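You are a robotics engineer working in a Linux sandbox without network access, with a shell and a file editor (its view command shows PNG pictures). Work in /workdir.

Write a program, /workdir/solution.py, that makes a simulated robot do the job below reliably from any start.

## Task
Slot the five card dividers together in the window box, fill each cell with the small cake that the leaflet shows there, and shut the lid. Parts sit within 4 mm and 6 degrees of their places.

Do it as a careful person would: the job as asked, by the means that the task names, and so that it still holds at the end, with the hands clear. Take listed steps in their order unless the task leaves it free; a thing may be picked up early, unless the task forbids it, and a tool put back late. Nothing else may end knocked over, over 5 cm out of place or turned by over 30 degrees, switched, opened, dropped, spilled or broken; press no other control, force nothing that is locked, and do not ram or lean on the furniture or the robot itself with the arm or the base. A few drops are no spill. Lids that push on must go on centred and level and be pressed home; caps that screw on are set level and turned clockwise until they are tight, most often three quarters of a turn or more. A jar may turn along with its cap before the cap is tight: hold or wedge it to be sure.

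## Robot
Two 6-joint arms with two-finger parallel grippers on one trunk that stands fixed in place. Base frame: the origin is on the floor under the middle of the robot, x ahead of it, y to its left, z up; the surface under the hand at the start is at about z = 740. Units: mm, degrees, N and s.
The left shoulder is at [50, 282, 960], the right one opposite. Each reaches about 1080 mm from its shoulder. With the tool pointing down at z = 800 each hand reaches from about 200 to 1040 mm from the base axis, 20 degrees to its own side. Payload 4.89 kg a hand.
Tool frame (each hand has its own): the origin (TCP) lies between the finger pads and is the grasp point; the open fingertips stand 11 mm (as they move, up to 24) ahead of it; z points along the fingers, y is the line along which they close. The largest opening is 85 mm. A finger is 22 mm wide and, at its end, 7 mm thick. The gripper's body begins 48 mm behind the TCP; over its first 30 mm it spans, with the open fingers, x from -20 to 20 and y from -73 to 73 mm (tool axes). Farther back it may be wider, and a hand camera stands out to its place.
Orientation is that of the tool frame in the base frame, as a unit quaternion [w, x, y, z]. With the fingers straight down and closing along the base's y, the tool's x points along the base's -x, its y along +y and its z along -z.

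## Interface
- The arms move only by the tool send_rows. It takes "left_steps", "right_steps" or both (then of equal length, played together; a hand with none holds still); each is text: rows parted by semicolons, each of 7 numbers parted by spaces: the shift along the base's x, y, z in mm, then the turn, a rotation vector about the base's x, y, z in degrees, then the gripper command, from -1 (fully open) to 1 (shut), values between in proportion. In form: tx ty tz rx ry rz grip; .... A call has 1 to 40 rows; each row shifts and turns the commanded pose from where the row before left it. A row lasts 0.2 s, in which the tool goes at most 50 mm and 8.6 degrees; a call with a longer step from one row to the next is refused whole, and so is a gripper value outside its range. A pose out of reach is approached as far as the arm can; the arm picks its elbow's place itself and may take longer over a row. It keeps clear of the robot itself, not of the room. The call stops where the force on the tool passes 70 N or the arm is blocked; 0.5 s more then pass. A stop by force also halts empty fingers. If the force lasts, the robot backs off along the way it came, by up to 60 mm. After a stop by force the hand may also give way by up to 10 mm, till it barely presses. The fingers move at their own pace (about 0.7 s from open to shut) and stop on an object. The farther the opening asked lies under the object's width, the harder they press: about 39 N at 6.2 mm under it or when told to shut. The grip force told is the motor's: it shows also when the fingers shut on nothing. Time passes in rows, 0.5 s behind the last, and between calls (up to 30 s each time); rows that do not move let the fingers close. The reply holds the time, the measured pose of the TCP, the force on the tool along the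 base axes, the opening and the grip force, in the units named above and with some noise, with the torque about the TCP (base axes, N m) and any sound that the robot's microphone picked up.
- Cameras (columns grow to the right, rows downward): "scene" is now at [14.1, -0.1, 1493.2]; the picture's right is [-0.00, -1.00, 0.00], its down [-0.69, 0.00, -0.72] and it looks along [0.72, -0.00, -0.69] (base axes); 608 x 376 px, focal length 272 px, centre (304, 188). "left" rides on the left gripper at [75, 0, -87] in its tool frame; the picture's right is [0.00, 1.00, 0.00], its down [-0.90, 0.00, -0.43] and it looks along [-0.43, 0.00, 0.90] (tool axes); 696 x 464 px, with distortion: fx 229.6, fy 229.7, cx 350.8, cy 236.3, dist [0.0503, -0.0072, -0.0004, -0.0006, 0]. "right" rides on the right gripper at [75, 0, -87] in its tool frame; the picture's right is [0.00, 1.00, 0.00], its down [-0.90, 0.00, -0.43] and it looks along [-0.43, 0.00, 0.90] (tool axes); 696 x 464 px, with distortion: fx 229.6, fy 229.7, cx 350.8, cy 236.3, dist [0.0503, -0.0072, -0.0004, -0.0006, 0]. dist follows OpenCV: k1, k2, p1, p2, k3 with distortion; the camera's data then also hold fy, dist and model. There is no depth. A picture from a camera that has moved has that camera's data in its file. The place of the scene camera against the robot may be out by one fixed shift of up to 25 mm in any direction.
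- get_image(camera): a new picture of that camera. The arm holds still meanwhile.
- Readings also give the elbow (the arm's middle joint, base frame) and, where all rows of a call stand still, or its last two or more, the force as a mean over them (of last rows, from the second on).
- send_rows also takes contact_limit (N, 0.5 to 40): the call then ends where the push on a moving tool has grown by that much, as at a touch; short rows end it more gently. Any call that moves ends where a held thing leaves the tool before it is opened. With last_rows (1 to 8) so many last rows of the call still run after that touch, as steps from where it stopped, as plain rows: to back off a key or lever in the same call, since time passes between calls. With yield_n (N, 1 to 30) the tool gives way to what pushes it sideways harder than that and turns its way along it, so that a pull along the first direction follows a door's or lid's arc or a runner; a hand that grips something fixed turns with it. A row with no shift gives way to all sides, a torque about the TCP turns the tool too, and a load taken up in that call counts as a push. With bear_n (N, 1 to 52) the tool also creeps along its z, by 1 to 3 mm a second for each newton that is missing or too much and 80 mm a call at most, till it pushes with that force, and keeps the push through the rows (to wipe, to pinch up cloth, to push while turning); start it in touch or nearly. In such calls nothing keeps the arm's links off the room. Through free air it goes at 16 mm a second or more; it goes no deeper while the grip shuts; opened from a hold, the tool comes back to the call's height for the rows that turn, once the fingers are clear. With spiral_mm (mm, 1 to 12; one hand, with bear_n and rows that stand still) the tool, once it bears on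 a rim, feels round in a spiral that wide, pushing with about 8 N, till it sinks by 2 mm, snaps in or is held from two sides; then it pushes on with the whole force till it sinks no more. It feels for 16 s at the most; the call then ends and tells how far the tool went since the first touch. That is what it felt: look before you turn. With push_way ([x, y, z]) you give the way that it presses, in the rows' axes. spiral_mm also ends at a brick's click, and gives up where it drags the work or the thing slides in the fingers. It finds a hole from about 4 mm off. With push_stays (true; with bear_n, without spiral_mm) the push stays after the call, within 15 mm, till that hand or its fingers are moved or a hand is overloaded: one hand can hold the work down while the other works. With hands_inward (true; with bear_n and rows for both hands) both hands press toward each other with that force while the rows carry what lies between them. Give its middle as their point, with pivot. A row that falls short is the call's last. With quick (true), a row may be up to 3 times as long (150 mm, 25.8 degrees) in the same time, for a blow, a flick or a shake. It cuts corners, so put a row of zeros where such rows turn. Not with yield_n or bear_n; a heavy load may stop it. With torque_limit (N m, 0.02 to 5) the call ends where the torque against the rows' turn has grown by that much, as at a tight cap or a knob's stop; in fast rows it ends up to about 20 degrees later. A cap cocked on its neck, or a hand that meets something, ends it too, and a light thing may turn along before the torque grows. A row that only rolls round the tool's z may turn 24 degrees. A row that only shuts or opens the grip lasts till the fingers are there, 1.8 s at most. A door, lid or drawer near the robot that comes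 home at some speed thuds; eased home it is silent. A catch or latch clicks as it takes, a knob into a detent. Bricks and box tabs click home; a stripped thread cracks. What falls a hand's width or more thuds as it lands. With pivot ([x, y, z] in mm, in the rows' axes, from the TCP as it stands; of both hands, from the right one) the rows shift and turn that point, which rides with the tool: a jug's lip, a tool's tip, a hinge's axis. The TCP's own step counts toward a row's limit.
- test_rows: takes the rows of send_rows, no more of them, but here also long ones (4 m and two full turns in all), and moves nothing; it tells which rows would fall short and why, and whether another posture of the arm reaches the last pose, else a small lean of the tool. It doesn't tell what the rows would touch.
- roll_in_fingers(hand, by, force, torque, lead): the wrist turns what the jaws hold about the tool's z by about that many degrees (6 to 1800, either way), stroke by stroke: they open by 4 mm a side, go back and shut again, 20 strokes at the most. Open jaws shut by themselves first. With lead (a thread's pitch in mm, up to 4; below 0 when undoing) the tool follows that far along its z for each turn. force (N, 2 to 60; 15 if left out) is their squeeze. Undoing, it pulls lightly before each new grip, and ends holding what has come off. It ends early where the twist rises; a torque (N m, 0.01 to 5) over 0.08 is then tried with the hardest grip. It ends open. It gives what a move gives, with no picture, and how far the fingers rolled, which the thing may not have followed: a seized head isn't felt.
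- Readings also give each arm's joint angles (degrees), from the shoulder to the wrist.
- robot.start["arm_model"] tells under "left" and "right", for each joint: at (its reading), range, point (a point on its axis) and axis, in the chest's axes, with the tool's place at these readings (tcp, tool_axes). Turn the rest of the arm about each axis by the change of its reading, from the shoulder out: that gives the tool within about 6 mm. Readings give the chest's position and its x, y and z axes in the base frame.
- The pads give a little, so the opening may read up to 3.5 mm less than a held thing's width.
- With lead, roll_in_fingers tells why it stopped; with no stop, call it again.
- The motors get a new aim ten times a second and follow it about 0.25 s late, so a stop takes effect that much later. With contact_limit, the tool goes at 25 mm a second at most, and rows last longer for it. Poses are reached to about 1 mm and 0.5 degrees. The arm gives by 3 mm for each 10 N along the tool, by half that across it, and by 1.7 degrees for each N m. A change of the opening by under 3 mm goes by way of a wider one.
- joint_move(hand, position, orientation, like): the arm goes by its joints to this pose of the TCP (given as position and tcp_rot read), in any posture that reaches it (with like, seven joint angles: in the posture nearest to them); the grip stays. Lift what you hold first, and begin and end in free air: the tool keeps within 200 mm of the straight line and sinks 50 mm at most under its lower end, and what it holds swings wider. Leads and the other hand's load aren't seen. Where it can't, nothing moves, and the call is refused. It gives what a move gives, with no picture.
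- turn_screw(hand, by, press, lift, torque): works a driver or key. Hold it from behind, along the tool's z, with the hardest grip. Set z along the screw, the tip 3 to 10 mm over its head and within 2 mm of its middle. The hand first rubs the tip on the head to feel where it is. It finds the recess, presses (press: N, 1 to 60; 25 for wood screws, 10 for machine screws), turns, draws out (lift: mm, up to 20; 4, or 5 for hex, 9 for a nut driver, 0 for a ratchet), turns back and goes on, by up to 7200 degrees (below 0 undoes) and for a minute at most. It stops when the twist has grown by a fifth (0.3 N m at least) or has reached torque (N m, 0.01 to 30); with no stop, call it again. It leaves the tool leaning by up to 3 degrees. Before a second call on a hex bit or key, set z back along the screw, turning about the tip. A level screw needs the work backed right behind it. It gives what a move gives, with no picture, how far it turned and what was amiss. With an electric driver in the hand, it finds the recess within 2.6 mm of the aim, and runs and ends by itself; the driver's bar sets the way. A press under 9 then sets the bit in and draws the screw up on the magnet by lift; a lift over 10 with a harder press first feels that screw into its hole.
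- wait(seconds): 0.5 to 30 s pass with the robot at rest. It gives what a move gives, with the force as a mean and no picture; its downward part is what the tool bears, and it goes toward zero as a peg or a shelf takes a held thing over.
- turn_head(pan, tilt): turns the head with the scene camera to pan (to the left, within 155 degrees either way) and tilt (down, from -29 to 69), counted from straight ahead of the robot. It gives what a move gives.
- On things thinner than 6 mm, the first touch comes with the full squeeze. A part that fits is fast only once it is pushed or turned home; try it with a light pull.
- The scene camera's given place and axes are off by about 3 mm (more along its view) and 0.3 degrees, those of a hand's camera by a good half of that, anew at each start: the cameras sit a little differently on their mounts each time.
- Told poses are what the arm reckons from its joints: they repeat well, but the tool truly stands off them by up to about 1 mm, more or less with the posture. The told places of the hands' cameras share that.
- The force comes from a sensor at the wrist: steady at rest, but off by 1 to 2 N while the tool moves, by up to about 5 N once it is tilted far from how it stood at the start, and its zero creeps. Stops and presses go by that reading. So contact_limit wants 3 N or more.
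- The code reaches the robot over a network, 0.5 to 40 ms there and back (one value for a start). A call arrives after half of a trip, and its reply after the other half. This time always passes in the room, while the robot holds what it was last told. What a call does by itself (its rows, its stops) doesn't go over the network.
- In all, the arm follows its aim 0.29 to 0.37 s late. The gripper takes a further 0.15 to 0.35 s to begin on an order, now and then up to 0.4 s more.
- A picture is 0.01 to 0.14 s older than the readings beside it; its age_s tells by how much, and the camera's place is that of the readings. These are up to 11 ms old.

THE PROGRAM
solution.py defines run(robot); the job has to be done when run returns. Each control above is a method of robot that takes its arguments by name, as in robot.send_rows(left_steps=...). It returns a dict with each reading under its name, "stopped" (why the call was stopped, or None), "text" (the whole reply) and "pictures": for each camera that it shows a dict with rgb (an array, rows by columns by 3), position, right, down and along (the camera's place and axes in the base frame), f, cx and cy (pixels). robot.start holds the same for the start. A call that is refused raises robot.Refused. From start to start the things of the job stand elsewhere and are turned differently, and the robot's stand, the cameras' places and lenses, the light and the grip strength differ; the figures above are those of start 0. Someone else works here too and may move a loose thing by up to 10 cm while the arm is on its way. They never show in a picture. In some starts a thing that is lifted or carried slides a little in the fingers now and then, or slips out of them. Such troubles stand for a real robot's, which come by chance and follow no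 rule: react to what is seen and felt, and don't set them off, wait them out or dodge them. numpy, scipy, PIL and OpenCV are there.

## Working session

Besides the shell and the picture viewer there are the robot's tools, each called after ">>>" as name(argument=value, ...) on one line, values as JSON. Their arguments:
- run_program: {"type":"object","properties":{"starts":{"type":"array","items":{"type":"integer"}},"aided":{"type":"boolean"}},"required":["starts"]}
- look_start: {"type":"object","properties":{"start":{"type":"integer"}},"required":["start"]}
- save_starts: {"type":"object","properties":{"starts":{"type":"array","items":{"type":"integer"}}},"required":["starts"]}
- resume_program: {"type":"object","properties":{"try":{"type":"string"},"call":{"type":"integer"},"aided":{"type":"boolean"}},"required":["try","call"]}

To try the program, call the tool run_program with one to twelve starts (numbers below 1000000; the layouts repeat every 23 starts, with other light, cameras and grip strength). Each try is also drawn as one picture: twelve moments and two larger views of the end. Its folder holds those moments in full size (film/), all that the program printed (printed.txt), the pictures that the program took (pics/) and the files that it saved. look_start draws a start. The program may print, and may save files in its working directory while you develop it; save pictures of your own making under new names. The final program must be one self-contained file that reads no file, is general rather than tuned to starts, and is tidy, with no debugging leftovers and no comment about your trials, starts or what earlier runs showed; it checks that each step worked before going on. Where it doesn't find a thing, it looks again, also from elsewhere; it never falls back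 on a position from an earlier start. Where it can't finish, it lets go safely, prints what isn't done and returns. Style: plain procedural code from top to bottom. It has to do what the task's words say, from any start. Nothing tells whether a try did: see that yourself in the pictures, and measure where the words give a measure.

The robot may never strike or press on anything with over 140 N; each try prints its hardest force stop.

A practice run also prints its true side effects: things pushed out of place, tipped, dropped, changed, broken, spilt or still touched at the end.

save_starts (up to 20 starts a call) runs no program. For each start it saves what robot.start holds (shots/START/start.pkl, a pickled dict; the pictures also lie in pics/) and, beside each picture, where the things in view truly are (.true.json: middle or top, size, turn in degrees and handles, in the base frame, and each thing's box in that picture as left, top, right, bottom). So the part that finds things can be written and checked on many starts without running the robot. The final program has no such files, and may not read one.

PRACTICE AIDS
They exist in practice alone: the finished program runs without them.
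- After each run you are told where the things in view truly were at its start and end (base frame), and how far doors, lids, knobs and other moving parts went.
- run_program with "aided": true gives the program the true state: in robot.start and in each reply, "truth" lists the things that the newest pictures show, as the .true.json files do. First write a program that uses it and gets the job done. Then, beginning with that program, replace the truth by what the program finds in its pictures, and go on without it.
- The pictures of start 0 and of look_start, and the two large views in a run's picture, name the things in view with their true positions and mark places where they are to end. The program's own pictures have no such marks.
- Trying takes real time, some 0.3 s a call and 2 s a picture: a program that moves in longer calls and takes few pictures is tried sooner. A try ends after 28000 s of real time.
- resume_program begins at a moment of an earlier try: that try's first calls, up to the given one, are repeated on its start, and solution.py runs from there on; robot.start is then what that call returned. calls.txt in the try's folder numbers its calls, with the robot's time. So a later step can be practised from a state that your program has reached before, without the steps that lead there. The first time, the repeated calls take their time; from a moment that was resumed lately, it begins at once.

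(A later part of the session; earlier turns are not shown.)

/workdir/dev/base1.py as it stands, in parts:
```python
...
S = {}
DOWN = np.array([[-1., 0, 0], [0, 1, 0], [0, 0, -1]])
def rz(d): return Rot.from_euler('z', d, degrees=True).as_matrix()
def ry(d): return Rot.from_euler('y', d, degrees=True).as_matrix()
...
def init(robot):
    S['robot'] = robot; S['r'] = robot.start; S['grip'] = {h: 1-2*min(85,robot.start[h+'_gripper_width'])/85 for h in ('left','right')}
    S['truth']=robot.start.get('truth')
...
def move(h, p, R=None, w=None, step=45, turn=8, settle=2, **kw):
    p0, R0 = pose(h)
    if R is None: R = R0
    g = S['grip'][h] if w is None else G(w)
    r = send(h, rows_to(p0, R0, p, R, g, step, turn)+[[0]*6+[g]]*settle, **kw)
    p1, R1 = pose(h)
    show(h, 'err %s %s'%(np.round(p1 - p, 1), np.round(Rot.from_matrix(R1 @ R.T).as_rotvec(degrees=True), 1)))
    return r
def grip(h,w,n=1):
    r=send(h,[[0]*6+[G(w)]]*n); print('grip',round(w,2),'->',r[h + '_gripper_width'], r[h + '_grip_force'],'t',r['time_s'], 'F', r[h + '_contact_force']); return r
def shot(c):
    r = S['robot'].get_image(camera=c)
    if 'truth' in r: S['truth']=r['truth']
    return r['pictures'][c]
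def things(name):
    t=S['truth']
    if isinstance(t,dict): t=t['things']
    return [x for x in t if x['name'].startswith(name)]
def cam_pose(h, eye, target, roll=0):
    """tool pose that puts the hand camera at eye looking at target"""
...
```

```bash
cd /workdir/runs/005_start9; python3 - <<'EOF'
import re
out=''
for l in open('printed.txt'):
    if l.startswith('grip'):
        p=l.split()
        if float(p[4])>0.25: out+=f' {p[1]}>{p[3]}:{p[4]}'
    elif l.startswith('tip'): out+='\n  '+l.strip()+' |'
    elif l.startswith('STOP'): out+='*'
    elif re.match('(choc|steam|sesame|cocon|yam) ',l): out+='\n'+l.strip()
print(out)
print([l[:200] for l in open('printed.txt')][1:12])
EOF
ls pics
```

```text
choc [758. 183. 771.]
choc [758. 183. 771.]
  tip 30 | 37.2>37.5:0.5 36.4>36.3:0.4 34.8>34.8:0.5 34.0>34.8:0.9 33.2>33.3:0.8 32.4>33.3:0.5 31.6>31.5:0.6 30.8>31.5:0.9 30.0>30.3:0.5* 29.2>30.0:1.4 28.4>27.3:1.1 27.6>27.3:1.0 26.8>27.3:1.2 26.0>26.7:2.0*
  tip 24 | 40.2>40.8:1.1 39.4>39.9:1.1* 38.6>39.3:3.4
  tip 16 | 41.8>56.7:1.3 41.0>41.1:1.2 40.2>41.1:1.3* 39.4>39.9:1.7* 38.6>38.4:1.6 37.8>38.4:1.7* 37.0>38.1:2.4 36.2>36.3:2.6 35.4>36.3:1.9 34.6>35.7:2.7* 33.8>34.5:1.6* 33.0>33.6:1.6* 32.2>34.8:8.8
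  tip 6 | 35.4>36.0:0.9* 34.6>35.1:0.6 33.8>34.5:1.2 33.0>33.6:1.0* 32.2>32.7:1.2 31.4>32.1:1.7 30.6>31.5:1.9* 29.8>30.3:2.6* 29.0>30.0:1.7* 28.2>29.7:2.6 27.4>28.5:3.5
steam [681. 308. 771.]
steam [681. 308. 771.]
  tip 30 | 35.6>36.3:0.4 34.8>25.2:0.8 34.0>34.8:1.1* 33.2>33.6:1.7 32.4>33.6:1.1 31.6>31.5:1.0 30.8>31.5:0.8 30.0>30.3:2.4* 29.2>29.7:0.8 28.4>28.8:0.8 27.6>28.5:2.4* 26.8>27.6:1.6* 26.0>26.1:1.2 25.2>26.1:0.7 24.4>24.3:0.5 23.6>24.3:0.5 22.8>23.7:1.6 22.0>22.8:4.9
  tip 24 |* 39.4>39.9:1.3* 38.6>39.9:1.9* 37.8>39.3:3.9
  tip 16 | 41.0>41.1:0.8 40.2>41.1:1.1 39.4>39.6:1.1 38.6>39.6:0.5* 37.8>38.4:1.1 37.0>37.5:0.7* 36.2>36.9:1.0* 35.4>36.0:1.7 34.6>36.0:1.4* 33.8>34.8:2.1* 33.0>34.8:5.0
  tip 6 | 35.4>36.0:0.4* 34.6>35.1:0.4* 33.8>34.5:0.9* 33.0>33.6:1.0* 32.2>33.3:1.8* 31.4>32.7:6.7
sesame [729.  87. 771.]
sesame [729.  87. 771.]
  tip 30 | 37.2>36.9:0.3 36.4>36.9:0.3 34.8>34.5:0.9 34.0>34.5:1.1 33.2>33.9:0.4 32.4>32.1:0.9 31.6>32.4:1.2 30.8>31.2:1.3 30.0>30.3:0.7 29.2>30.3:2.1* 27.6>28.5:0.8 26.8>26.7:0.5 26.0>26.7:0.4* 21.2>36.3:0.3
  tip 24 | 39.4>39.6:1.2 38.6>39.6:1.2* 37.8>38.7:1.1* 37.0>38.1:0.7* 36.2>38.1:4.8
  tip 16 | 38.6>39.3:0.9* 37.8>38.7:3.9
  tip 6 | 37.8>38.1:0.4 37.0>38.1:0.7* 36.2>38.1:7.1
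cocon [ 665. -131.  771.]
cocon [ 665. -131.  771.]
  tip 30 | 36.4>36.3:0.4 35.6>36.3:0.3 34.8>49.5:0.7 34.0>33.9:0.6 33.2>33.9:0.6 32.4>32.4:0.7 31.6>32.4:0.5* 30.8>31.2:2.7* 30.0>30.0:0.6 29.2>30.0:1.2* 28.4>28.5:0.5 27.6>28.5:1.6* 26.8>26.7:1.6 26.0>26.7:1.7*
  tip 24 | 40.2>41.1:0.3* 39.4>39.9:0.5* 38.6>39.9:4.3
  tip 16 |* 40.2>40.5:0.9 39.4>40.5:1.1* 38.6>39.6:0.7* 37.8>38.7:0.9* 37.0>46.5:2.2 36.2>36.3:1.4* 35.4>29.7:12.3
  tip 6 |* 35.4>36.3:2.8 34.6>33.6:2.1 33.8>34.8:1.6* 33.0>33.9:1.8 32.2>27.9:16.9
yam [742. -77. 771.]
yam [742. -77. 771.]
  tip 30 | 37.2>37.5:1.1 36.4>37.5:0.3 35.6>35.7:0.4 34.8>35.7:1.1 34.0>33.9:0.8 33.2>33.9:0.9 32.4>31.2:1.2 31.6>31.2:1.0 30.8>31.2:1.0* 30.0>30.3:1.0 29.2>30.0:1.4 28.4>26.7:2.3 27.6>27.9:1.1 26.8>27.3:0.7 26.0>27.3:0.5*
  tip 24 | 39.4>38.1:1.5 38.6>37.2:1.8 37.8>35.7:4.6
  tip 16 | 41.0>41.7:0.8 40.2>40.8:1.3* 39.4>48.9:2.2 38.6>37.5:2.2 37.8>38.4:0.8* 37.0>37.5:1.3 36.2>36.0:1.0 35.4>36.0:0.6* 34.6>35.7:2.1 33.8>33.9:2.0 33.0>33.6:2.0* 32.2>33.6:2.5 31.4>32.4:3.8
  tip 6 | 37.0>37.5:0.5** 35.4>36.0:0.9* 34.6>35.1:1.2 33.8>34.8:1.3* 33.0>34.5:6.4
['choc [758. 183. 771.]\n', 'l err [-0.4  0.  -0.2] [ 0.1  0.1 -0.2] t 2.5 [757.6, 183.0, 890.8] F [-0.2, -0.1, -0.3] T [-0.01, -0.03, 0.02] w 70.5 0.0\n', 'l err [0.3 0.1 1. ] [0.  0.  0.3] t 3.9 [758.3, 183.1, 842.0] F [-0.4, 0.1, -0.1] T [-0.02, -0.06, 0.01] w 70.5 0.1\n', 'choc [758. 183. 771.]\n', 'l err [ 0.1  0.1 -0.7] [ 0.   0.  -0.2] t 5.2 [758.1, 183.1, 840.3] F [-0.2, -0.3, -0.1] T [0.03, -0.02, 0.02] w 60.3 0.2\n', 'l err [-0.1  0.1 -0.2] [ 0.   0.  -0.2] t 7.0 [757.9, 183.1, 803.8] F [0.0, -0.3, 0.1] T [0.03, 0.02, 0.03] w 56.4 0.2\n', 'tip 30\n', 'grip 42.0 -> 42.3 0.0 t 8.3 F [-0.2, -0.1, 0.1]\n', 'grip 41.2 -> 41.7 0.0 t 9.8 F [-0.1, -0.4, 0.1]\n', 'grip 40.4 ->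 40.5 0.0 t 11.5 F [-0.2, 0.0, 0.0]\n', 'grip 39.6 -> 40.5 0.1 t 12.3 F [-0.3, -0.4, 0.2]\n']
000_left.json
000_left.png
000_right.json
000_right.png
000_scene.json
000_scene.png
003_left.json
003_left.png
078_left.json
078_left.png
113_left.json
113_left.png
118_left.json
118_left.png
185_left.json
185_left.png
211_left.json
211_left.png
215_left.json
215_left.png
277_left.json
277_left.png
295_left.json
295_left.png
300_right.json
300_right.png
360_right.json
360_right.png
383_right.json
383_right.png
388_right.json
388_right.png
454_right.json
454_right.png
476_right.json
476_right.png
```

View /workdir/runs/005_start9/film.png

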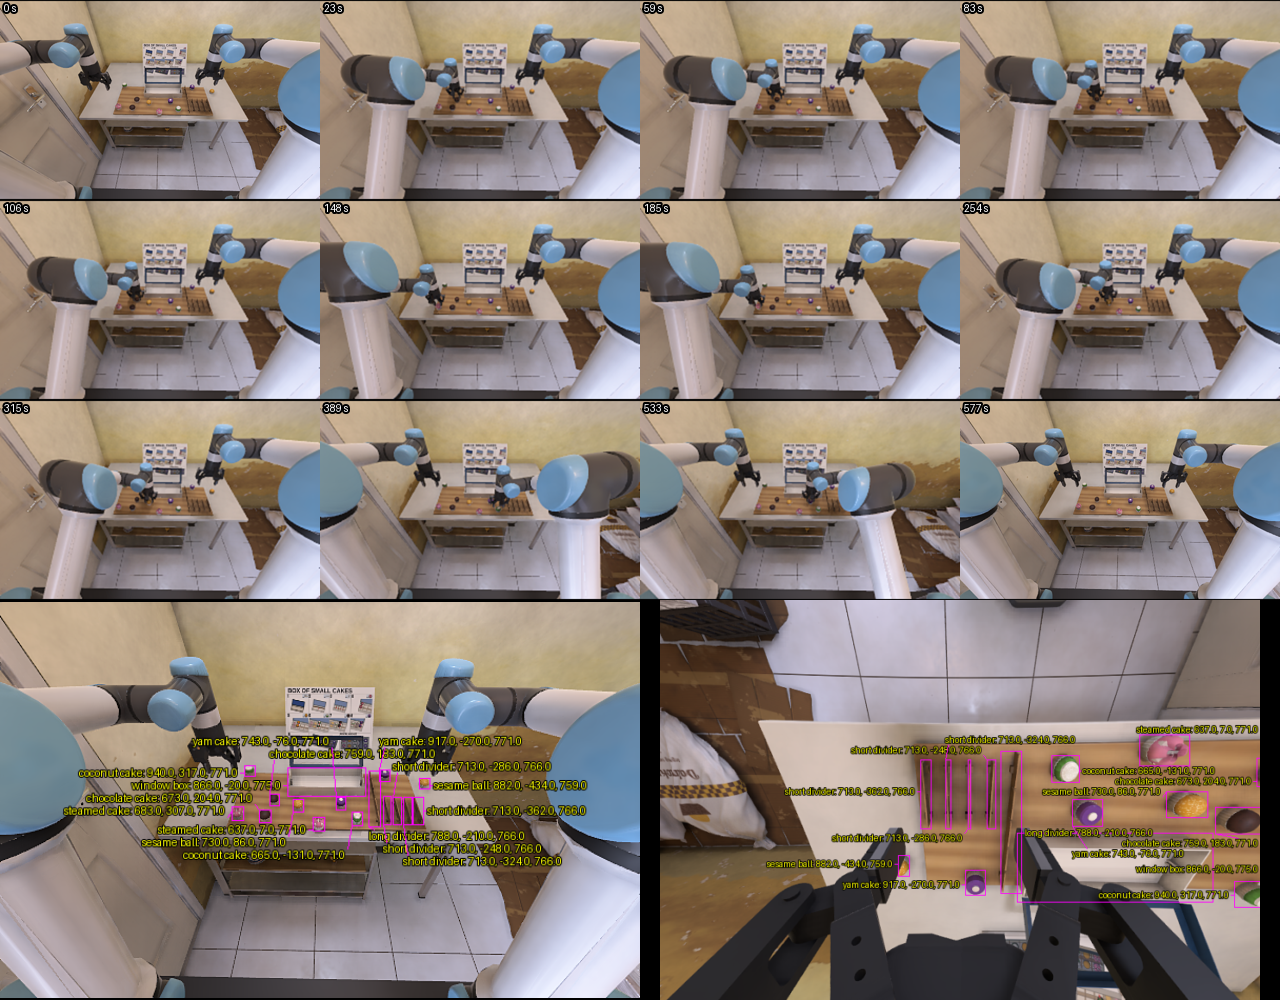

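```bash
cd /workdir; python3 -c "
from PIL import Image
W=Image.new('RGB',(1500,800))
for i,n in enumerate(['003_left','118_left','215_left','300_right','388_right','078_left','185_left','277_left','360_right','454_right']):
    W.paste(Image.open(f'runs/005_start9/pics/{n}.png').crop((275,170,425,370)).resize((300,400),Image.LANCZOS),((i%5)*300,(i//5)*400))
W.save('pics/a.png')
"
```

```text
(no output)
```

View /workdir/pics/a.png

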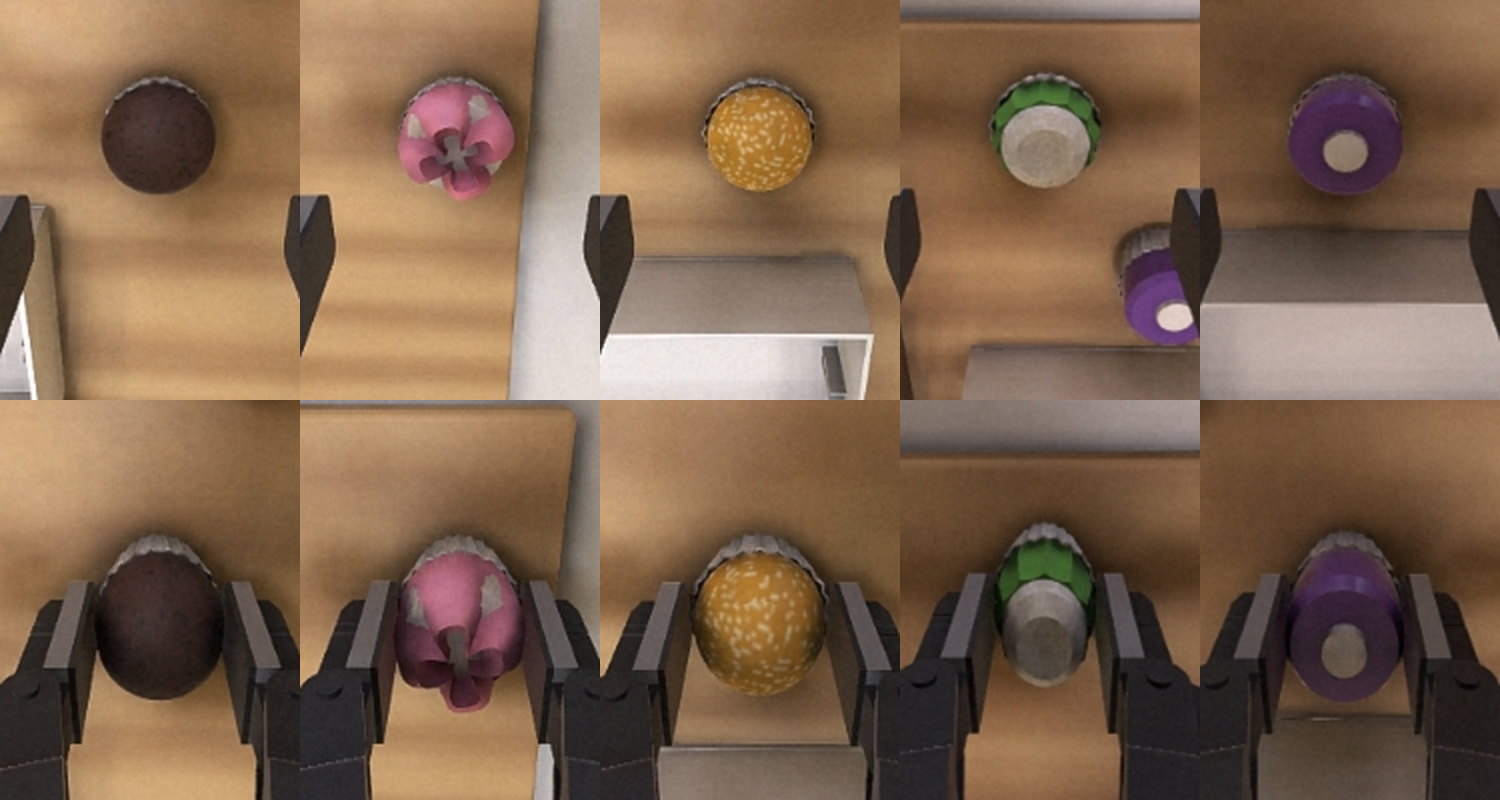

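```bash
cd /workdir; cat > solution.py <<'EOF'
import sys; sys.path.insert(0,'/workdir/dev')
from base1 import *
def run(robot):
    init(robot)
    T=robot.start['truth']
    plan=[('steam',0,40,16),('steam',1,37,16),('sesame',1,38,16),('choco',0,39,16),('choco',1,35,16),('cocon',1,36,16),('yam',1,38,22),('sesame',0,33,16),('yam',0,39.5,22)]
    last=None
    for name,idx,w,tip in plan:
        S['truth']=T
        c=np.array(things(name)[idx]['centre']); h='left' if c[1]>0 else 'right'
        if last and last!=h: move(last,[650,300 if last=='left' else -300,1000])
        last=h
        move(h,c+[0,0,120],DOWN,60)
        move(h,c+[0,0,70],DOWN,60)
        shot(h)
        c=np.array(min(things(name),key=lambda t:np.linalg.norm(t['centre']-c))['centre']); print('=====',name,idx,c,w,tip)
        move(h,c+[0,0,70],DOWN,56)
        z=-19+tip+22
        move(h,c+[0,0,z],DOWN,56,step=15)
        grip(h,w); 
        for i in range(3): grip(h,w)
        move(h,c+[0,0,z+100],DOWN,step=25)
        shot(h); print(min(things(name),key=lambda t:np.linalg.norm(t['centre']-c)))
        move(h,c+[0,0,z+100],ry(-20)@DOWN)
        move(h,c+[0,0,z+100],DOWN)
        move(h,c+[0,0,z+0.5],DOWN,step=25)
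        grip(h,50)
        move(h,c+[0,0,150],DOWN)
        shot(h); print(min(things(name),key=lambda t:np.linalg.norm(t['centre']-c)))
    print('===== box')
    h='right'
    move(h,[803,-20,900],DOWN,20)
    R=rz(90)@DOWN
    move(h,[803,-20,900],R,20)
    move(h,[803.5,-20,798+24-14],R,20,step=15)
    grip(h,0)
    move(h,[803.5+20,-20+30,798+24-14],R,step=5)
    move(h,[803.5+20,-20+70,798+24-14],rz(-35)@R,step=5,turn=3)
    shot(h); print(things('window'))
    move(h,[803.5+20,-20+70,798+24-14+10],rz(-35)@R,step=5,turn=3)
    print(robot.wait(seconds=1)['text'][:100]); 
    shot(h); print(things('window'))
    move(h,[803.5+20,-20+70,798+24-14],rz(-35)@R,step=5,turn=3)
    grip(h,20)
    move(h,[803.5+20,-20+70,900])
    shot(h); print(things('window'))
EOF
```

```text
(no output)
```

>>> run_program(starts=[9], aided=true)

```text
start 9: the program ran to its end; ended at 217 s after 168 calls; force stops 0; side effects: none; picture: runs/006_start9/film.png
truly, at the start (base frame, mm): window box middle [866.0, -20.0, 775.0], turned -90.0 degrees; long divider middle [788.0, -210.0, 766.0], turned 0.0 degrees; short divider middle [713.0, -248.0, 766.0], turned 0.0 degrees; short divider middle [713.0, -286.0, 766.0], turned 0.0 degrees; short divider middle [713.0, -324.0, 766.0], turned 0.0 degrees; short divider middle [713.0, -362.0, 766.0], turned 0.0 degrees; steamed cake middle [681.0, 308.0, 771.0], turned 154.0 degrees; steamed cake middle [637.0, 7.0, 771.0], turned -41.0 degrees; sesame ball middle [882.0, -434.0, 759.0], turned -140.0 degrees; sesame ball middle [729.0, 87.0, 771.0], turned 53.0 degrees; coconut cake middle [940.0, 317.0, 771.0], turned -136.0 degrees; coconut cake middle [665.0, -131.0, 771.0], turned -25.0 degrees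; chocolate cake middle [673.0, 204.0, 771.0], turned -104.0 degrees; chocolate cake middle [758.0, 183.0, 771.0], turned 166.0 degrees; yam cake middle [917.0, -270.0, 771.0], turned 8.0 degrees; yam cake middle [742.0, -77.0, 771.0], turned 164.0 degrees
truly, at the end (base frame, mm): window box middle [874.0, 15.0, 775.0], turned -125.0 degrees; long divider middle [788.0, -210.0, 766.0], turned 0.0 degrees; steamed cake middle [681.0, 308.0, 771.0], turned 153.0 degrees; steamed cake middle [636.0, 6.0, 771.0], turned -41.0 degrees; sesame ball middle [729.0, 86.0, 771.0], turned 55.0 degrees; coconut cake middle [940.0, 317.0, 771.0], turned -136.0 degrees; coconut cake middle [665.0, -132.0, 771.0], turned -25.0 degrees; chocolate cake middle [674.0, 204.0, 771.0], turned -102.0 degrees; chocolate cake middle [758.0, 183.0, 771.0], turned 168.0 degrees; yam cake middle [916.0, -269.0, 771.0], turned 8.0 degrees; yam cake middle [718.0, -59.0, 771.0], turned 178.0 degrees; small cake board middle [788.0, -20.0, 751.0], turned -90.0 degrees; window box lid middle [963.0, -47.0, 862.0], turned to 127.2 degrees (shut 0.0, open 125.0); leaflet middle [1221.0, -35.0, 873.0], turned -90.0 degrees; door lever middle [489.0, 686.0, 1021.0], turned to -0.0 degrees (shut 0.0, open 40.0)
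truly, parts that move: window box lid turns from 0 (shut) to 125 (open) degrees: 127.2 at the start, 127.2 to 127.2 on the way, 127.2 at the end; door lever turns from 0 (shut) to 40 (open) degrees: -0 at the start, -0 to -0 on the way, -0 at the end
 0.1  0.2 -0.2] t 185.8 [917.3, -269.5, 896.0] F [0.0, -0.1, -0.3] T [0.03, -0.01, 0.0] w 39.9 1.6
{'name': 'yam cake', 'centre': [917.0, -269.0, 871.0], 'size': [43.0, 43.0, 38.0], 'yaw': 8.0, 'tilt': 0, 'foot_top_z': [851.0, 890.0]}
r err [-0.7 -0.4  0.2] [-0.2 -0.   0.2] t 187.5 [916.3, -270.4, 896.2] F [1.1, -1.1, -0.3] T [0.13, 0.09, 0.05] w 39.9 1.4
r err [ 0.6 -0.4 -0.4] [-0.1 -0.1  0.1] t 189.1 [917.6, -270.4, 895.6] F [0.6, -0.2, -0.6] T [0.05, 0.08, 0.0] w 39.9 1.5
r err [-0.3  0.6  0. ] [-0.1  0.1 -0.3] t 190.9 [916.7, -269.4, 796.5] F [0.5, -0.4, 0.2] T [0.07, 0.05, 0.0] w 39.9 1.2
grip 50 -> 50.1 0.1 t 192.2 F [0.4, -0.5, 0.3]
r err [-0.3 -0.4  0.4] [0.5 0.  0.1] t 193.8 [916.7, -270.4, 921.4] F [0.2, -0.2, -0.3] T [0.03, 0.02, -0.01] w 50.1 0.2
{'name': 'yam cake', 'centre': [916.0, -269.0, 771.0], 'size': [43.0, 43.0, 38.0], 'yaw': 8.0, 'tilt': 0, 'foot_top_z': [752.0, 790.0]}
===== box
r err [ 0.8 -0.1 -0.2] [-0.2 -0.1  0.1] t 196.3 [803.8, -20.1, 899.8] F [0.3, -0.3, -0.1] T [0.07, 0.03, 0.01] w 20.1 0.0
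r err [ 0.2 -0.1 -0.7] [ 0.1 -0.1 -0.2] t 199.8 [803.2, -20.1, 899.3] F [0.2, -0.5, 0.8] T [0.09, 0.01, -0.01] w 20.1 0.1
r err [-0.8  0.1  0.5] [ 0.1 -0.1 -0.3] t 202.2 [802.7, -19.9, 808.5] F [0.1, 0.6, 0.2] T [-0.08, -0.01, 0.0] w 20.1 0.0
grip 0 -> 2.4 33.7 t 203.6 F [-0.1, 0.6, 0.3]
r err [-0.6 -0.2  0.6] [ 0.   0.  -0.3] t 206.3 [822.9, 9.8, 808.6] F [-0.9, -1.6, 3.4] T [-0.03, 0.03, -0.01] w 2.4 34.0
r err [1.1 1.5 0.7] [0.  0.  0.5] t 209.7 [824.6, 51.5, 808.7] F [-1.1, -1.3, 4.5] T [0.21, -0.18, 0.22] w 2.4 33.6
[{'name': 'window box', 'centre': [876.0, 16.0, 775.0], 'size': [305.0, 127.0, 46.0], 'yaw': -124.0, 'tilt': 0, 'foot_top_z': [752.0, 798.0]}]
r err [-0.1 -0.5 -2.8] [-0.   0.3 -0.4] t 211.2 [823.4, 49.5, 815.2] F [0.5, -0.5, -2.9] T [0.17, 0.19, -0.02] w 2.4 33.7
time_s: 212.7
left_position: [650.0, 299.5, 999.8]
left_tcp_rot: [-0.002, 0.0, 1.0, 0.001]
left_cont
[{'name': 'window box', 'centre': [874.0, 14.0, 780.0], 'size': [305.0, 127.0, 46.0], 'yaw': -125.0, 'tilt': 1, 'foot_top_z': [756.0, 805.0]}]
r err [-0.1  0.5  0.9] [-0.2 -0.2  0. ] t 214.2 [823.4, 50.5, 808.9] F [0.2, 0.3, -0.6] T [-0.11, 0.15, 0.0] w 2.4 34.3
grip 20 -> 20.1 0.2 t 215.4 F [0.4, -0.2, -0.3]
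r err [ 0.4 -0.4 -0.7] [0. 0. 0.] t 217.1 [823.9, 49.6, 899.3] F [0.1, -0.1, -0.1] T [0.03, 0.02, -0.01] w 20.1 0.1
[{'name': 'window box', 'centre': [874.0, 15.0, 775.0], 'size': [305.0, 127.0, 46.0], 'yaw': -125.0, 'tilt': 0, 'foot_top_z': [752.0, 798.0]}]
```

```bash
cd /workdir/runs/006_start9; python3 - <<'EOF'
import re
t=open('printed.txt').read()
a,b=t.split('===== box')
for l in a.splitlines():
    if l.startswith('grip'): p=l.split(); print(f' {p[1]}>{p[3]}:{p[4]}',end='')
    elif l.startswith('='): print('\n'+l)
    elif l.startswith('{'): d=eval(l); print(' [',d['centre'],d['tilt'],']',end='')
    elif l.startswith('STOP'): print(l)
    elif ' w ' in l: print(' ('+l.split(' w ')[1]+')',end='')
print(b)
EOF
```

```text
 (60.3 0.0) (60.3 0.1)
===== steam 0 [681. 308. 771.] 40 16
 (56.4 0.2) (56.4 0.2)STOP stopped in row 1 (left hand): the held thing left the tool; the commanded pose is now the measured one
 40>40.8:0.9 40>40.8:0.5 40>40.8:0.7 40>40.8:0.2 (40.8 0.5) [ [681.0, 308.0, 871.0] 0 ] (40.8 0.3) (40.8 0.8) (40.8 0.6) 50>49.5:0.0 (49.5 0.1) [ [681.0, 308.0, 771.0] 0 ] (60.9 0.1) (60.9 0.1)
===== steam 1 [637.   7. 771.] 37 16
 (56.7 0.0) (56.7 0.0) 37>37.5:2.5 37>37.5:2.5 37>37.5:2.4 37>37.5:2.7 (37.5 2.3) [ [636.0, 6.0, 870.0] 0 ] (37.5 3.2) (37.5 2.8) (37.5 2.2) 50>50.4:0.2 (50.4 0.0) [ [636.0, 6.0, 771.0] 0 ] (60.3 0.0) (60.3 0.0)
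===== sesame 1 [729.  87. 771.] 38 16
 (56.4 0.1) (56.4 0.1)STOP stopped in row 1 (left hand): the held thing left the tool; the commanded pose is now the measured one
 38>52.5:0.1 38>38.7:1.6 38>38.7:1.6 38>38.7:2.0 (38.7 2.3) [ [729.0, 86.0, 871.0] 0 ] (38.7 1.8) (38.7 1.2) (38.7 1.5) 50>50.4:0.0 (50.4 0.1) [ [729.0, 86.0, 771.0] 0 ] (60.3 0.0) (60.3 0.0)
===== choco 0 [673. 204. 771.] 39 16
 (56.4 0.0) (56.4 0.0)STOP stopped in row 1 (left hand): the held thing left the tool; the commanded pose is now the measured one
 39>39.3:1.2 39>39.3:1.7 39>39.3:1.4 39>39.3:1.5 (39.3 1.3) [ [758.0, 183.0, 771.0] 0 ] (39.3 1.0) (39.3 1.6) (39.3 1.1) 50>50.1:0.0 (50.1 0.1) [ [674.0, 204.0, 771.0] 0 ] (60.0 0.1) (60.0 0.1)
===== choco 1 [758. 183. 771.] 35 16
 (56.1 0.0) (56.1 0.1) 35>36.3:3.5 35>36.3:3.3 35>36.3:3.3 35>36.3:3.2 (36.3 3.3) [ [674.0, 204.0, 771.0] 0 ] (36.3 3.6) (36.3 3.6) (36.3 3.2) 50>50.1:0.0 (50.1 0.1) [ [758.0, 183.0, 771.0] 0 ] (50.1 0.1) (60.3 0.1) (60.3 0.0)
===== cocon 1 [ 665. -131.  771.] 36 16
 (56.4 0.1) (56.1 0.0) 36>37.2:3.0 36>37.5:3.4 36>37.5:2.6 36>37.5:3.1 (37.5 2.9) [ [665.0, -131.0, 870.0] 0 ] (37.5 2.6) (37.5 3.0) (37.5 3.4) 50>50.1:0.1 (50.1 0.1) [ [665.0, -132.0, 771.0] 0 ] (60.0 0.1) (60.0 0.0)
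===== yam 1 [742. -77. 771.] 38 22
 (56.1 0.1) (56.1 0.1) 38>38.4:1.6 38>38.4:1.2 38>38.4:2.1 38>38.4:1.3 (38.4 1.4) [ [742.0, -77.0, 870.0] 0 ] (38.4 1.3) (38.4 1.3) (38.4 1.5) 50>50.4:0.1 (50.4 0.0) [ [742.0, -77.0, 771.0] 0 ] (60.3 0.1) (60.3 0.0)
===== sesame 0 [ 882. -434.  759.] 33 16
 (56.4 0.0) (56.4 0.0) 33>35.7:5.5 33>35.7:5.9 33>35.7:5.7 33>35.7:5.4 (35.7 5.7) [ [881.0, -433.0, 858.0] 0 ] (35.7 6.2) (35.7 6.2) (35.7 4.8) 50>50.1:0.1 (50.1 0.2) [ [881.0, -434.0, 759.0] 0 ] (60.0 0.1) (60.0 0.2)
===== yam 0 [ 917. -270.  771.] 39.5 22
 (56.1 0.0) (56.1 0.2)STOP stopped in row 1 (right hand): the held thing left the tool; the commanded pose is now the measured one
 39.5>40.5:3.1 39.5>39.9:0.8 39.5>39.9:1.0 39.5>39.9:1.4 (39.9 1.6) [ [917.0, -269.0, 871.0] 0 ] (39.9 1.4) (39.9 1.5) (39.9 1.2) 50>50.1:0.1 (50.1 0.2) [ [916.0, -269.0, 771.0] 0 ]
r err [ 0.8 -0.1 -0.2] [-0.2 -0.1  0.1] t 196.3 [803.8, -20.1, 899.8] F [0.3, -0.3, -0.1] T [0.07, 0.03, 0.01] w 20.1 0.0
r err [ 0.2 -0.1 -0.7] [ 0.1 -0.1 -0.2] t 199.8 [803.2, -20.1, 899.3] F [0.2, -0.5, 0.8] T [0.09, 0.01, -0.01] w 20.1 0.1
r err [-0.8  0.1  0.5] [ 0.1 -0.1 -0.3] t 202.2 [802.7, -19.9, 808.5] F [0.1, 0.6, 0.2] T [-0.08, -0.01, 0.0] w 20.1 0.0
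grip 0 -> 2.4 33.7 t 203.6 F [-0.1, 0.6, 0.3]
r err [-0.6 -0.2  0.6] [ 0.   0.  -0.3] t 206.3 [822.9, 9.8, 808.6] F [-0.9, -1.6, 3.4] T [-0.03, 0.03, -0.01] w 2.4 34.0
r err [1.1 1.5 0.7] [0.  0.  0.5] t 209.7 [824.6, 51.5, 808.7] F [-1.1, -1.3, 4.5] T [0.21, -0.18, 0.22] w 2.4 33.6
[{'name': 'window box', 'centre': [876.0, 16.0, 775.0], 'size': [305.0, 127.0, 46.0], 'yaw': -124.0, 'tilt': 0, 'foot_top_z': [752.0, 798.0]}]
r err [-0.1 -0.5 -2.8] [-0.   0.3 -0.4] t 211.2 [823.4, 49.5, 815.2] F [0.5, -0.5, -2.9] T [0.17, 0.19, -0.02] w 2.4 33.7
time_s: 212.7
left_position: [650.0, 299.5, 999.8]
left_tcp_rot: [-0.002, 0.0, 1.0, 0.001]
left_cont
[{'name': 'window box', 'centre': [874.0, 14.0, 780.0], 'size': [305.0, 127.0, 46.0], 'yaw': -125.0, 'tilt': 1, 'foot_top_z': [756.0, 805.0]}]
r err [-0.1  0.5  0.9] [-0.2 -0.2  0. ] t 214.2 [823.4, 50.5, 808.9] F [0.2, 0.3, -0.6] T [-0.11, 0.15, 0.0] w 2.4 34.3
grip 20 -> 20.1 0.2 t 215.4 F [0.4, -0.2, -0.3]
r err [ 0.4 -0.4 -0.7] [0. 0. 0.] t 217.1 [823.9, 49.6, 899.3] F [0.1, -0.1, -0.1] T [0.03, 0.02, -0.01] w 20.1 0.1
[{'name': 'window box', 'centre': [874.0, 15.0, 775.0], 'size': [305.0, 127.0, 46.0], 'yaw': -125.0, 'tilt': 0, 'foot_top_z': [752.0, 798.0]}]
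```

```bash
cd /workdir
cat > solution.py <<'EOF'
import sys; sys.path.insert(0,'/workdir/dev')
from base1 import *
def run(robot):
    init(robot)
    T=robot.start['truth']
    h='right'
    D=[np.array(t['centre']) for t in T if 'divider' in t['name']]
    box=np.array([866,-20,0.])
    for i,c in enumerate(D):
        print('=====',i)
        move(h,[c[0],c[1],900],DOWN,20)
        move(h,[c[0],c[1],830],DOWN,20)
        if i<2: shot(h)
        move(h,[c[0],c[1],791],DOWN,20,step=15)
        grip(h,0); grip(h,0)
        move(h,[c[0],c[1],830],step=10)
        if i<2: shot(h)
        if i<2:
            move(h,[700,-100,950])
            p,R=cam_pose('left',np.array([700,110 if i==0 else 40,960.]),[700,-100,900])
            try:
                move('left',[700,300,1050],DOWN)
                move('left',[700,300,1050],rz(-90)@DOWN)
                p,R=cam_pose('left',np.array([700,130 if i==0 else 70,960.]),[700,-100,890],1)
                print(p,R)
                move('left',p+[0,60,30],R)
                move('left',p,R)
                shot('left')
                move('left',p+[0,100,60],R)
                move('left',[650,300,1050],rz(90)@DOWN)
                move('left',[650,300,1050],DOWN)
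            except Exception as e: print(e)
        move(h,[c[0],c[1],930])
        R=rz(-90)@DOWN if i==0 else DOWN
        t=box+[0,[0,90,30,-30,-90][i],0]
        if i==1: t=box+[0,-90,0]
        if i==4: continue
        move(h,t+[0,0,930],R)
        move(h,t+[0,0,843],R)
        shot(h); print([x for x in things('') if 'divider' in x['name']][:2])
        for z in (833,823,813,806,800,796,793):
            r=move(h,t+[0,0,z],R,step=4,contact_limit=4)
            if r['stopped']: break
        shot(h)
        grip(h,14)
        move(h,t+[0,0,860],R,step=20)
        shot(h); print([(x['centre'],x['yaw'],x['tilt']) for x in things('') if 'divider' in x['name'] or 'window' in x['name']])
        move(h,t+[0,0,930],R)
        if i==3: break
EOF
python3 - <<'EOF'
import sys; sys.path.insert(0,'/workdir/dev')
from base1 import *
for roll in (0,1):
    print(cam_pose('left',np.array([700,130,960.]),[700,-100,890],roll))
EOF
```

```text
(array([700.  ,  15.18, 956.67]), array([[ 0.  ,  1.  ,  0.  ],
       [ 0.67,  0.  , -0.74],
       [-0.74,  0.  , -0.67]]))
(array([700.  ,  32.79, 898.8 ]), array([[ 0.  , -1.  ,  0.  ],
       [ 0.15,  0.  , -0.99],
       [ 0.99,  0.  ,  0.15]]))
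```

```bash
cd /workdir; python3 - <<'EOF'
s=open('solution.py').read()
s=s.replace("np.array([700,130 if i==0 else 70,960.]),[700,-100,890],1)","np.array([700,130 if i==0 else 100,960.]),[700,-100,945],0)")
s=s.replace("move('left',[650,300,1050],rz(90)@DOWN)","move('left',[650,300,1050],rz(-90)@DOWN)")
open('solution.py','w').write(s)
EOF
```

```text
(no output)
```

>>> run_program(starts=[9], aided=true)

```text
start 9: the program ran to its end; ended at 145 s after 100 calls; force stops 0; side effects: none; picture: runs/007_start9/film.png
truly, at the start (base frame, mm): window box middle [866.0, -20.0, 775.0], turned -90.0 degrees; long divider middle [788.0, -210.0, 766.0], turned 0.0 degrees; short divider middle [713.0, -248.0, 766.0], turned 0.0 degrees; short divider middle [713.0, -286.0, 766.0], turned 0.0 degrees; short divider middle [713.0, -324.0, 766.0], turned 0.0 degrees; short divider middle [713.0, -362.0, 766.0], turned 0.0 degrees; steamed cake middle [681.0, 308.0, 771.0], turned 154.0 degrees; steamed cake middle [637.0, 7.0, 771.0], turned -41.0 degrees; sesame ball middle [882.0, -434.0, 759.0], turned -140.0 degrees; sesame ball middle [729.0, 87.0, 771.0], turned 53.0 degrees; coconut cake middle [940.0, 317.0, 771.0], turned -136.0 degrees; coconut cake middle [665.0, -131.0, 771.0], turned -25.0 degrees; chocolate cake middle [673.0, 204.0, 771.0], turned -104.0 degrees; chocolate cake middle [758.0, 183.0, 771.0], turned 166.0 degrees; yam cake middle [917.0, -270.0, 771.0], turned 8.0 degrees; yam cake middle [742.0, -77.0, 771.0], turned 164.0 degrees
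truly, at the end (base frame, mm): window box middle [866.0, -20.0, 775.0], turned -90.0 degrees; long divider middle [866.0, -20.0, 769.0], turned -90.0 degrees; short divider middle [863.0, -109.0, 790.0], turned 0.0 degrees; short divider middle [866.0, 11.0, 769.0], turned 0.0 degrees; short divider middle [866.0, -49.0, 769.0], turned 0.0 degrees; short divider middle [713.0, -362.0, 766.0], turned 0.0 degrees; steamed cake middle [681.0, 308.0, 771.0], turned 154.0 degrees; steamed cake middle [637.0, 7.0, 771.0], turned -41.0 degrees; sesame ball middle [882.0, -434.0, 759.0], turned -140.0 degrees; sesame ball middle [729.0, 87.0, 771.0], turned 53.0 degrees; coconut cake middle [940.0, 317.0, 771.0], turned -136.0 degrees; coconut cake middle [665.0, -131.0, 771.0], turned -25.0 degrees; chocolate cake middle [673.0, 204.0, 771.0], turned -104.0 degrees; chocolate cake middle [758.0, 183.0, 771.0], turned 166.0 degrees; yam cake middle [917.0, -270.0, 771.0], turned 8.0 degrees; yam cake middle [742.0, -77.0, 771.0], turned 164.0 degrees
 3
r err [0.1 0.1 0.7] [-0.1  0.1  0. ] t 120.3 [713.1, -323.9, 900.7] F [0.3, 0.0, -0.3] T [0.0, 0.04, -0.01] w 20.1 0.1
r err [-0.1 -0.3 -0.3] [-0.1  0.1  0. ] t 121.8 [712.9, -324.3, 829.7] F [0.3, -0.1, 0.2] T [0.03, 0.03, 0.01] w 20.1 0.1
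r err [ 0.   0.5 -0.1] [-0.1  0.1  0. ] t 123.4 [713.0, -323.5, 790.9] F [0.0, -0.2, -0.1] T [0.04, 0.01, 0.0] w 20.1 0.1
grip 0 -> 2.4 33.1 t 124.9 F [0.1, -0.8, -0.3]
grip 0 -> 2.4 33.4 t 125.7 F [0.1, -0.9, -0.3]
r err [-0.2  0.3  0.3] [0. 0. 0.] t 127.6 [712.8, -323.7, 830.3] F [-0.2, 0.0, -0.4] T [0.02, -0.03, 0.0] w 2.4 32.7
r err [-0.1  0.4 -0.2] [0. 0. 0.] t 129.2 [712.9, -323.6, 929.8] F [0.8, -0.3, -0.7] T [0.05, 0.12, -0.01] w 2.4 32.9
r err [ 0.5 -0.3 -0.6] [ 0.2 -0.1 -0.1] t 131.7 [866.5, -50.3, 929.4] F [0.2, -0.3, -0.5] T [0.04, 0.02, 0.01] w 2.4 33.3
r err [ 0.4 -0.3  0.2] [ 0.2 -0.2 -0.1] t 133.1 [866.4, -50.3, 843.2] F [0.8, 0.1, -0.2] T [-0.01, 0.09, 0.01] w 2.4 33.1
[{'name': 'long divider', 'centre': [867.0, -19.0, 769.0], 'size': [298.0, 3.0, 28.0], 'yaw': -90.0, 'tilt': 0, 'foot_top_z': [755.0, 783.0]}, {'name': 'short divider', 'centre': [864.0, -109.0, 790.0], 'size': [120.0, 3.0, 28.0], 'yaw': 0.0, 'tilt': 22, 'foot_top_z': [755.0, 825.0]}]
r err [ 0.1 -0.3 -0.3] [-0.2  0.3  0.5] t 134.8 [866.1, -50.3, 832.7] F [-0.1, -0.4, -0.2] T [0.05, -0.01, 0.0] w 2.4 33.3
r err [-0.1  0.6  0.1] [-0.2 -0.2 -0.1] t 136.4 [865.9, -49.4, 823.1] F [0.4, -0.7, -0.2] T [0.12, 0.04, 0.01] w 2.4 33.1
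r err [-0.2 -0.2 -0.2] [ 0.3 -0.2 -0.1] t 138.1 [865.8, -50.2, 812.8] F [0.0, -0.2, 0.2] T [0.03, -0.01, 0.01] w 2.4 33.5
r err [ 0.  -0.1  0.8] [-0.3  0.3 -0.1] t 139.5 [866.0, -50.1, 806.8] F [0.3, -0.1, -0.1] T [0.03, 0.02, 0.01] w 2.4 33.0
STOP stopped in row 3 (right hand): the force on the tool changed by as much as was asked; the commanded pose now lies on the row's line, as far along as the tool got
r err [ 0.1 -0.1  6.6] [-0.2  0.2 -0.1] t 140.6 [866.1, -50.1, 806.6] F [0.2, -0.1, 0.7] T [-0.02, 0.03, 0.0] w 2.4 32.9
grip 14 -> 14.1 0.2 t 142.2 F [0.3, 0.0, -0.1]
r err [ 0.3 -0.1  0. ] [-0.1  0.  -0.1] t 143.9 [866.3, -50.1, 860.0] F [0.8, -0.5, -0.9] T [0.07, 0.11, -0.01] w 14.1 0.0
[([866.0, -20.0, 775.0], -90.0, 0), ([866.0, -20.0, 769.0], -90.0, 0), ([863.0, -109.0, 790.0], 0.0, 22), ([866.0, 11.0, 769.0], 0.0, 0), ([866.0, -49.0, 769.0], 0.0, 0), ([713.0, -362.0, 766.0], 0.0, 0)]
r err [-0.7  0.  -0.2] [-0.1  0.  -0.1] t 145.3 [865.3, -50.0, 929.8] F [0.2, -0.9, -0.7] T [0.15, 0.04, -0.01] w 14.1 0.2
```

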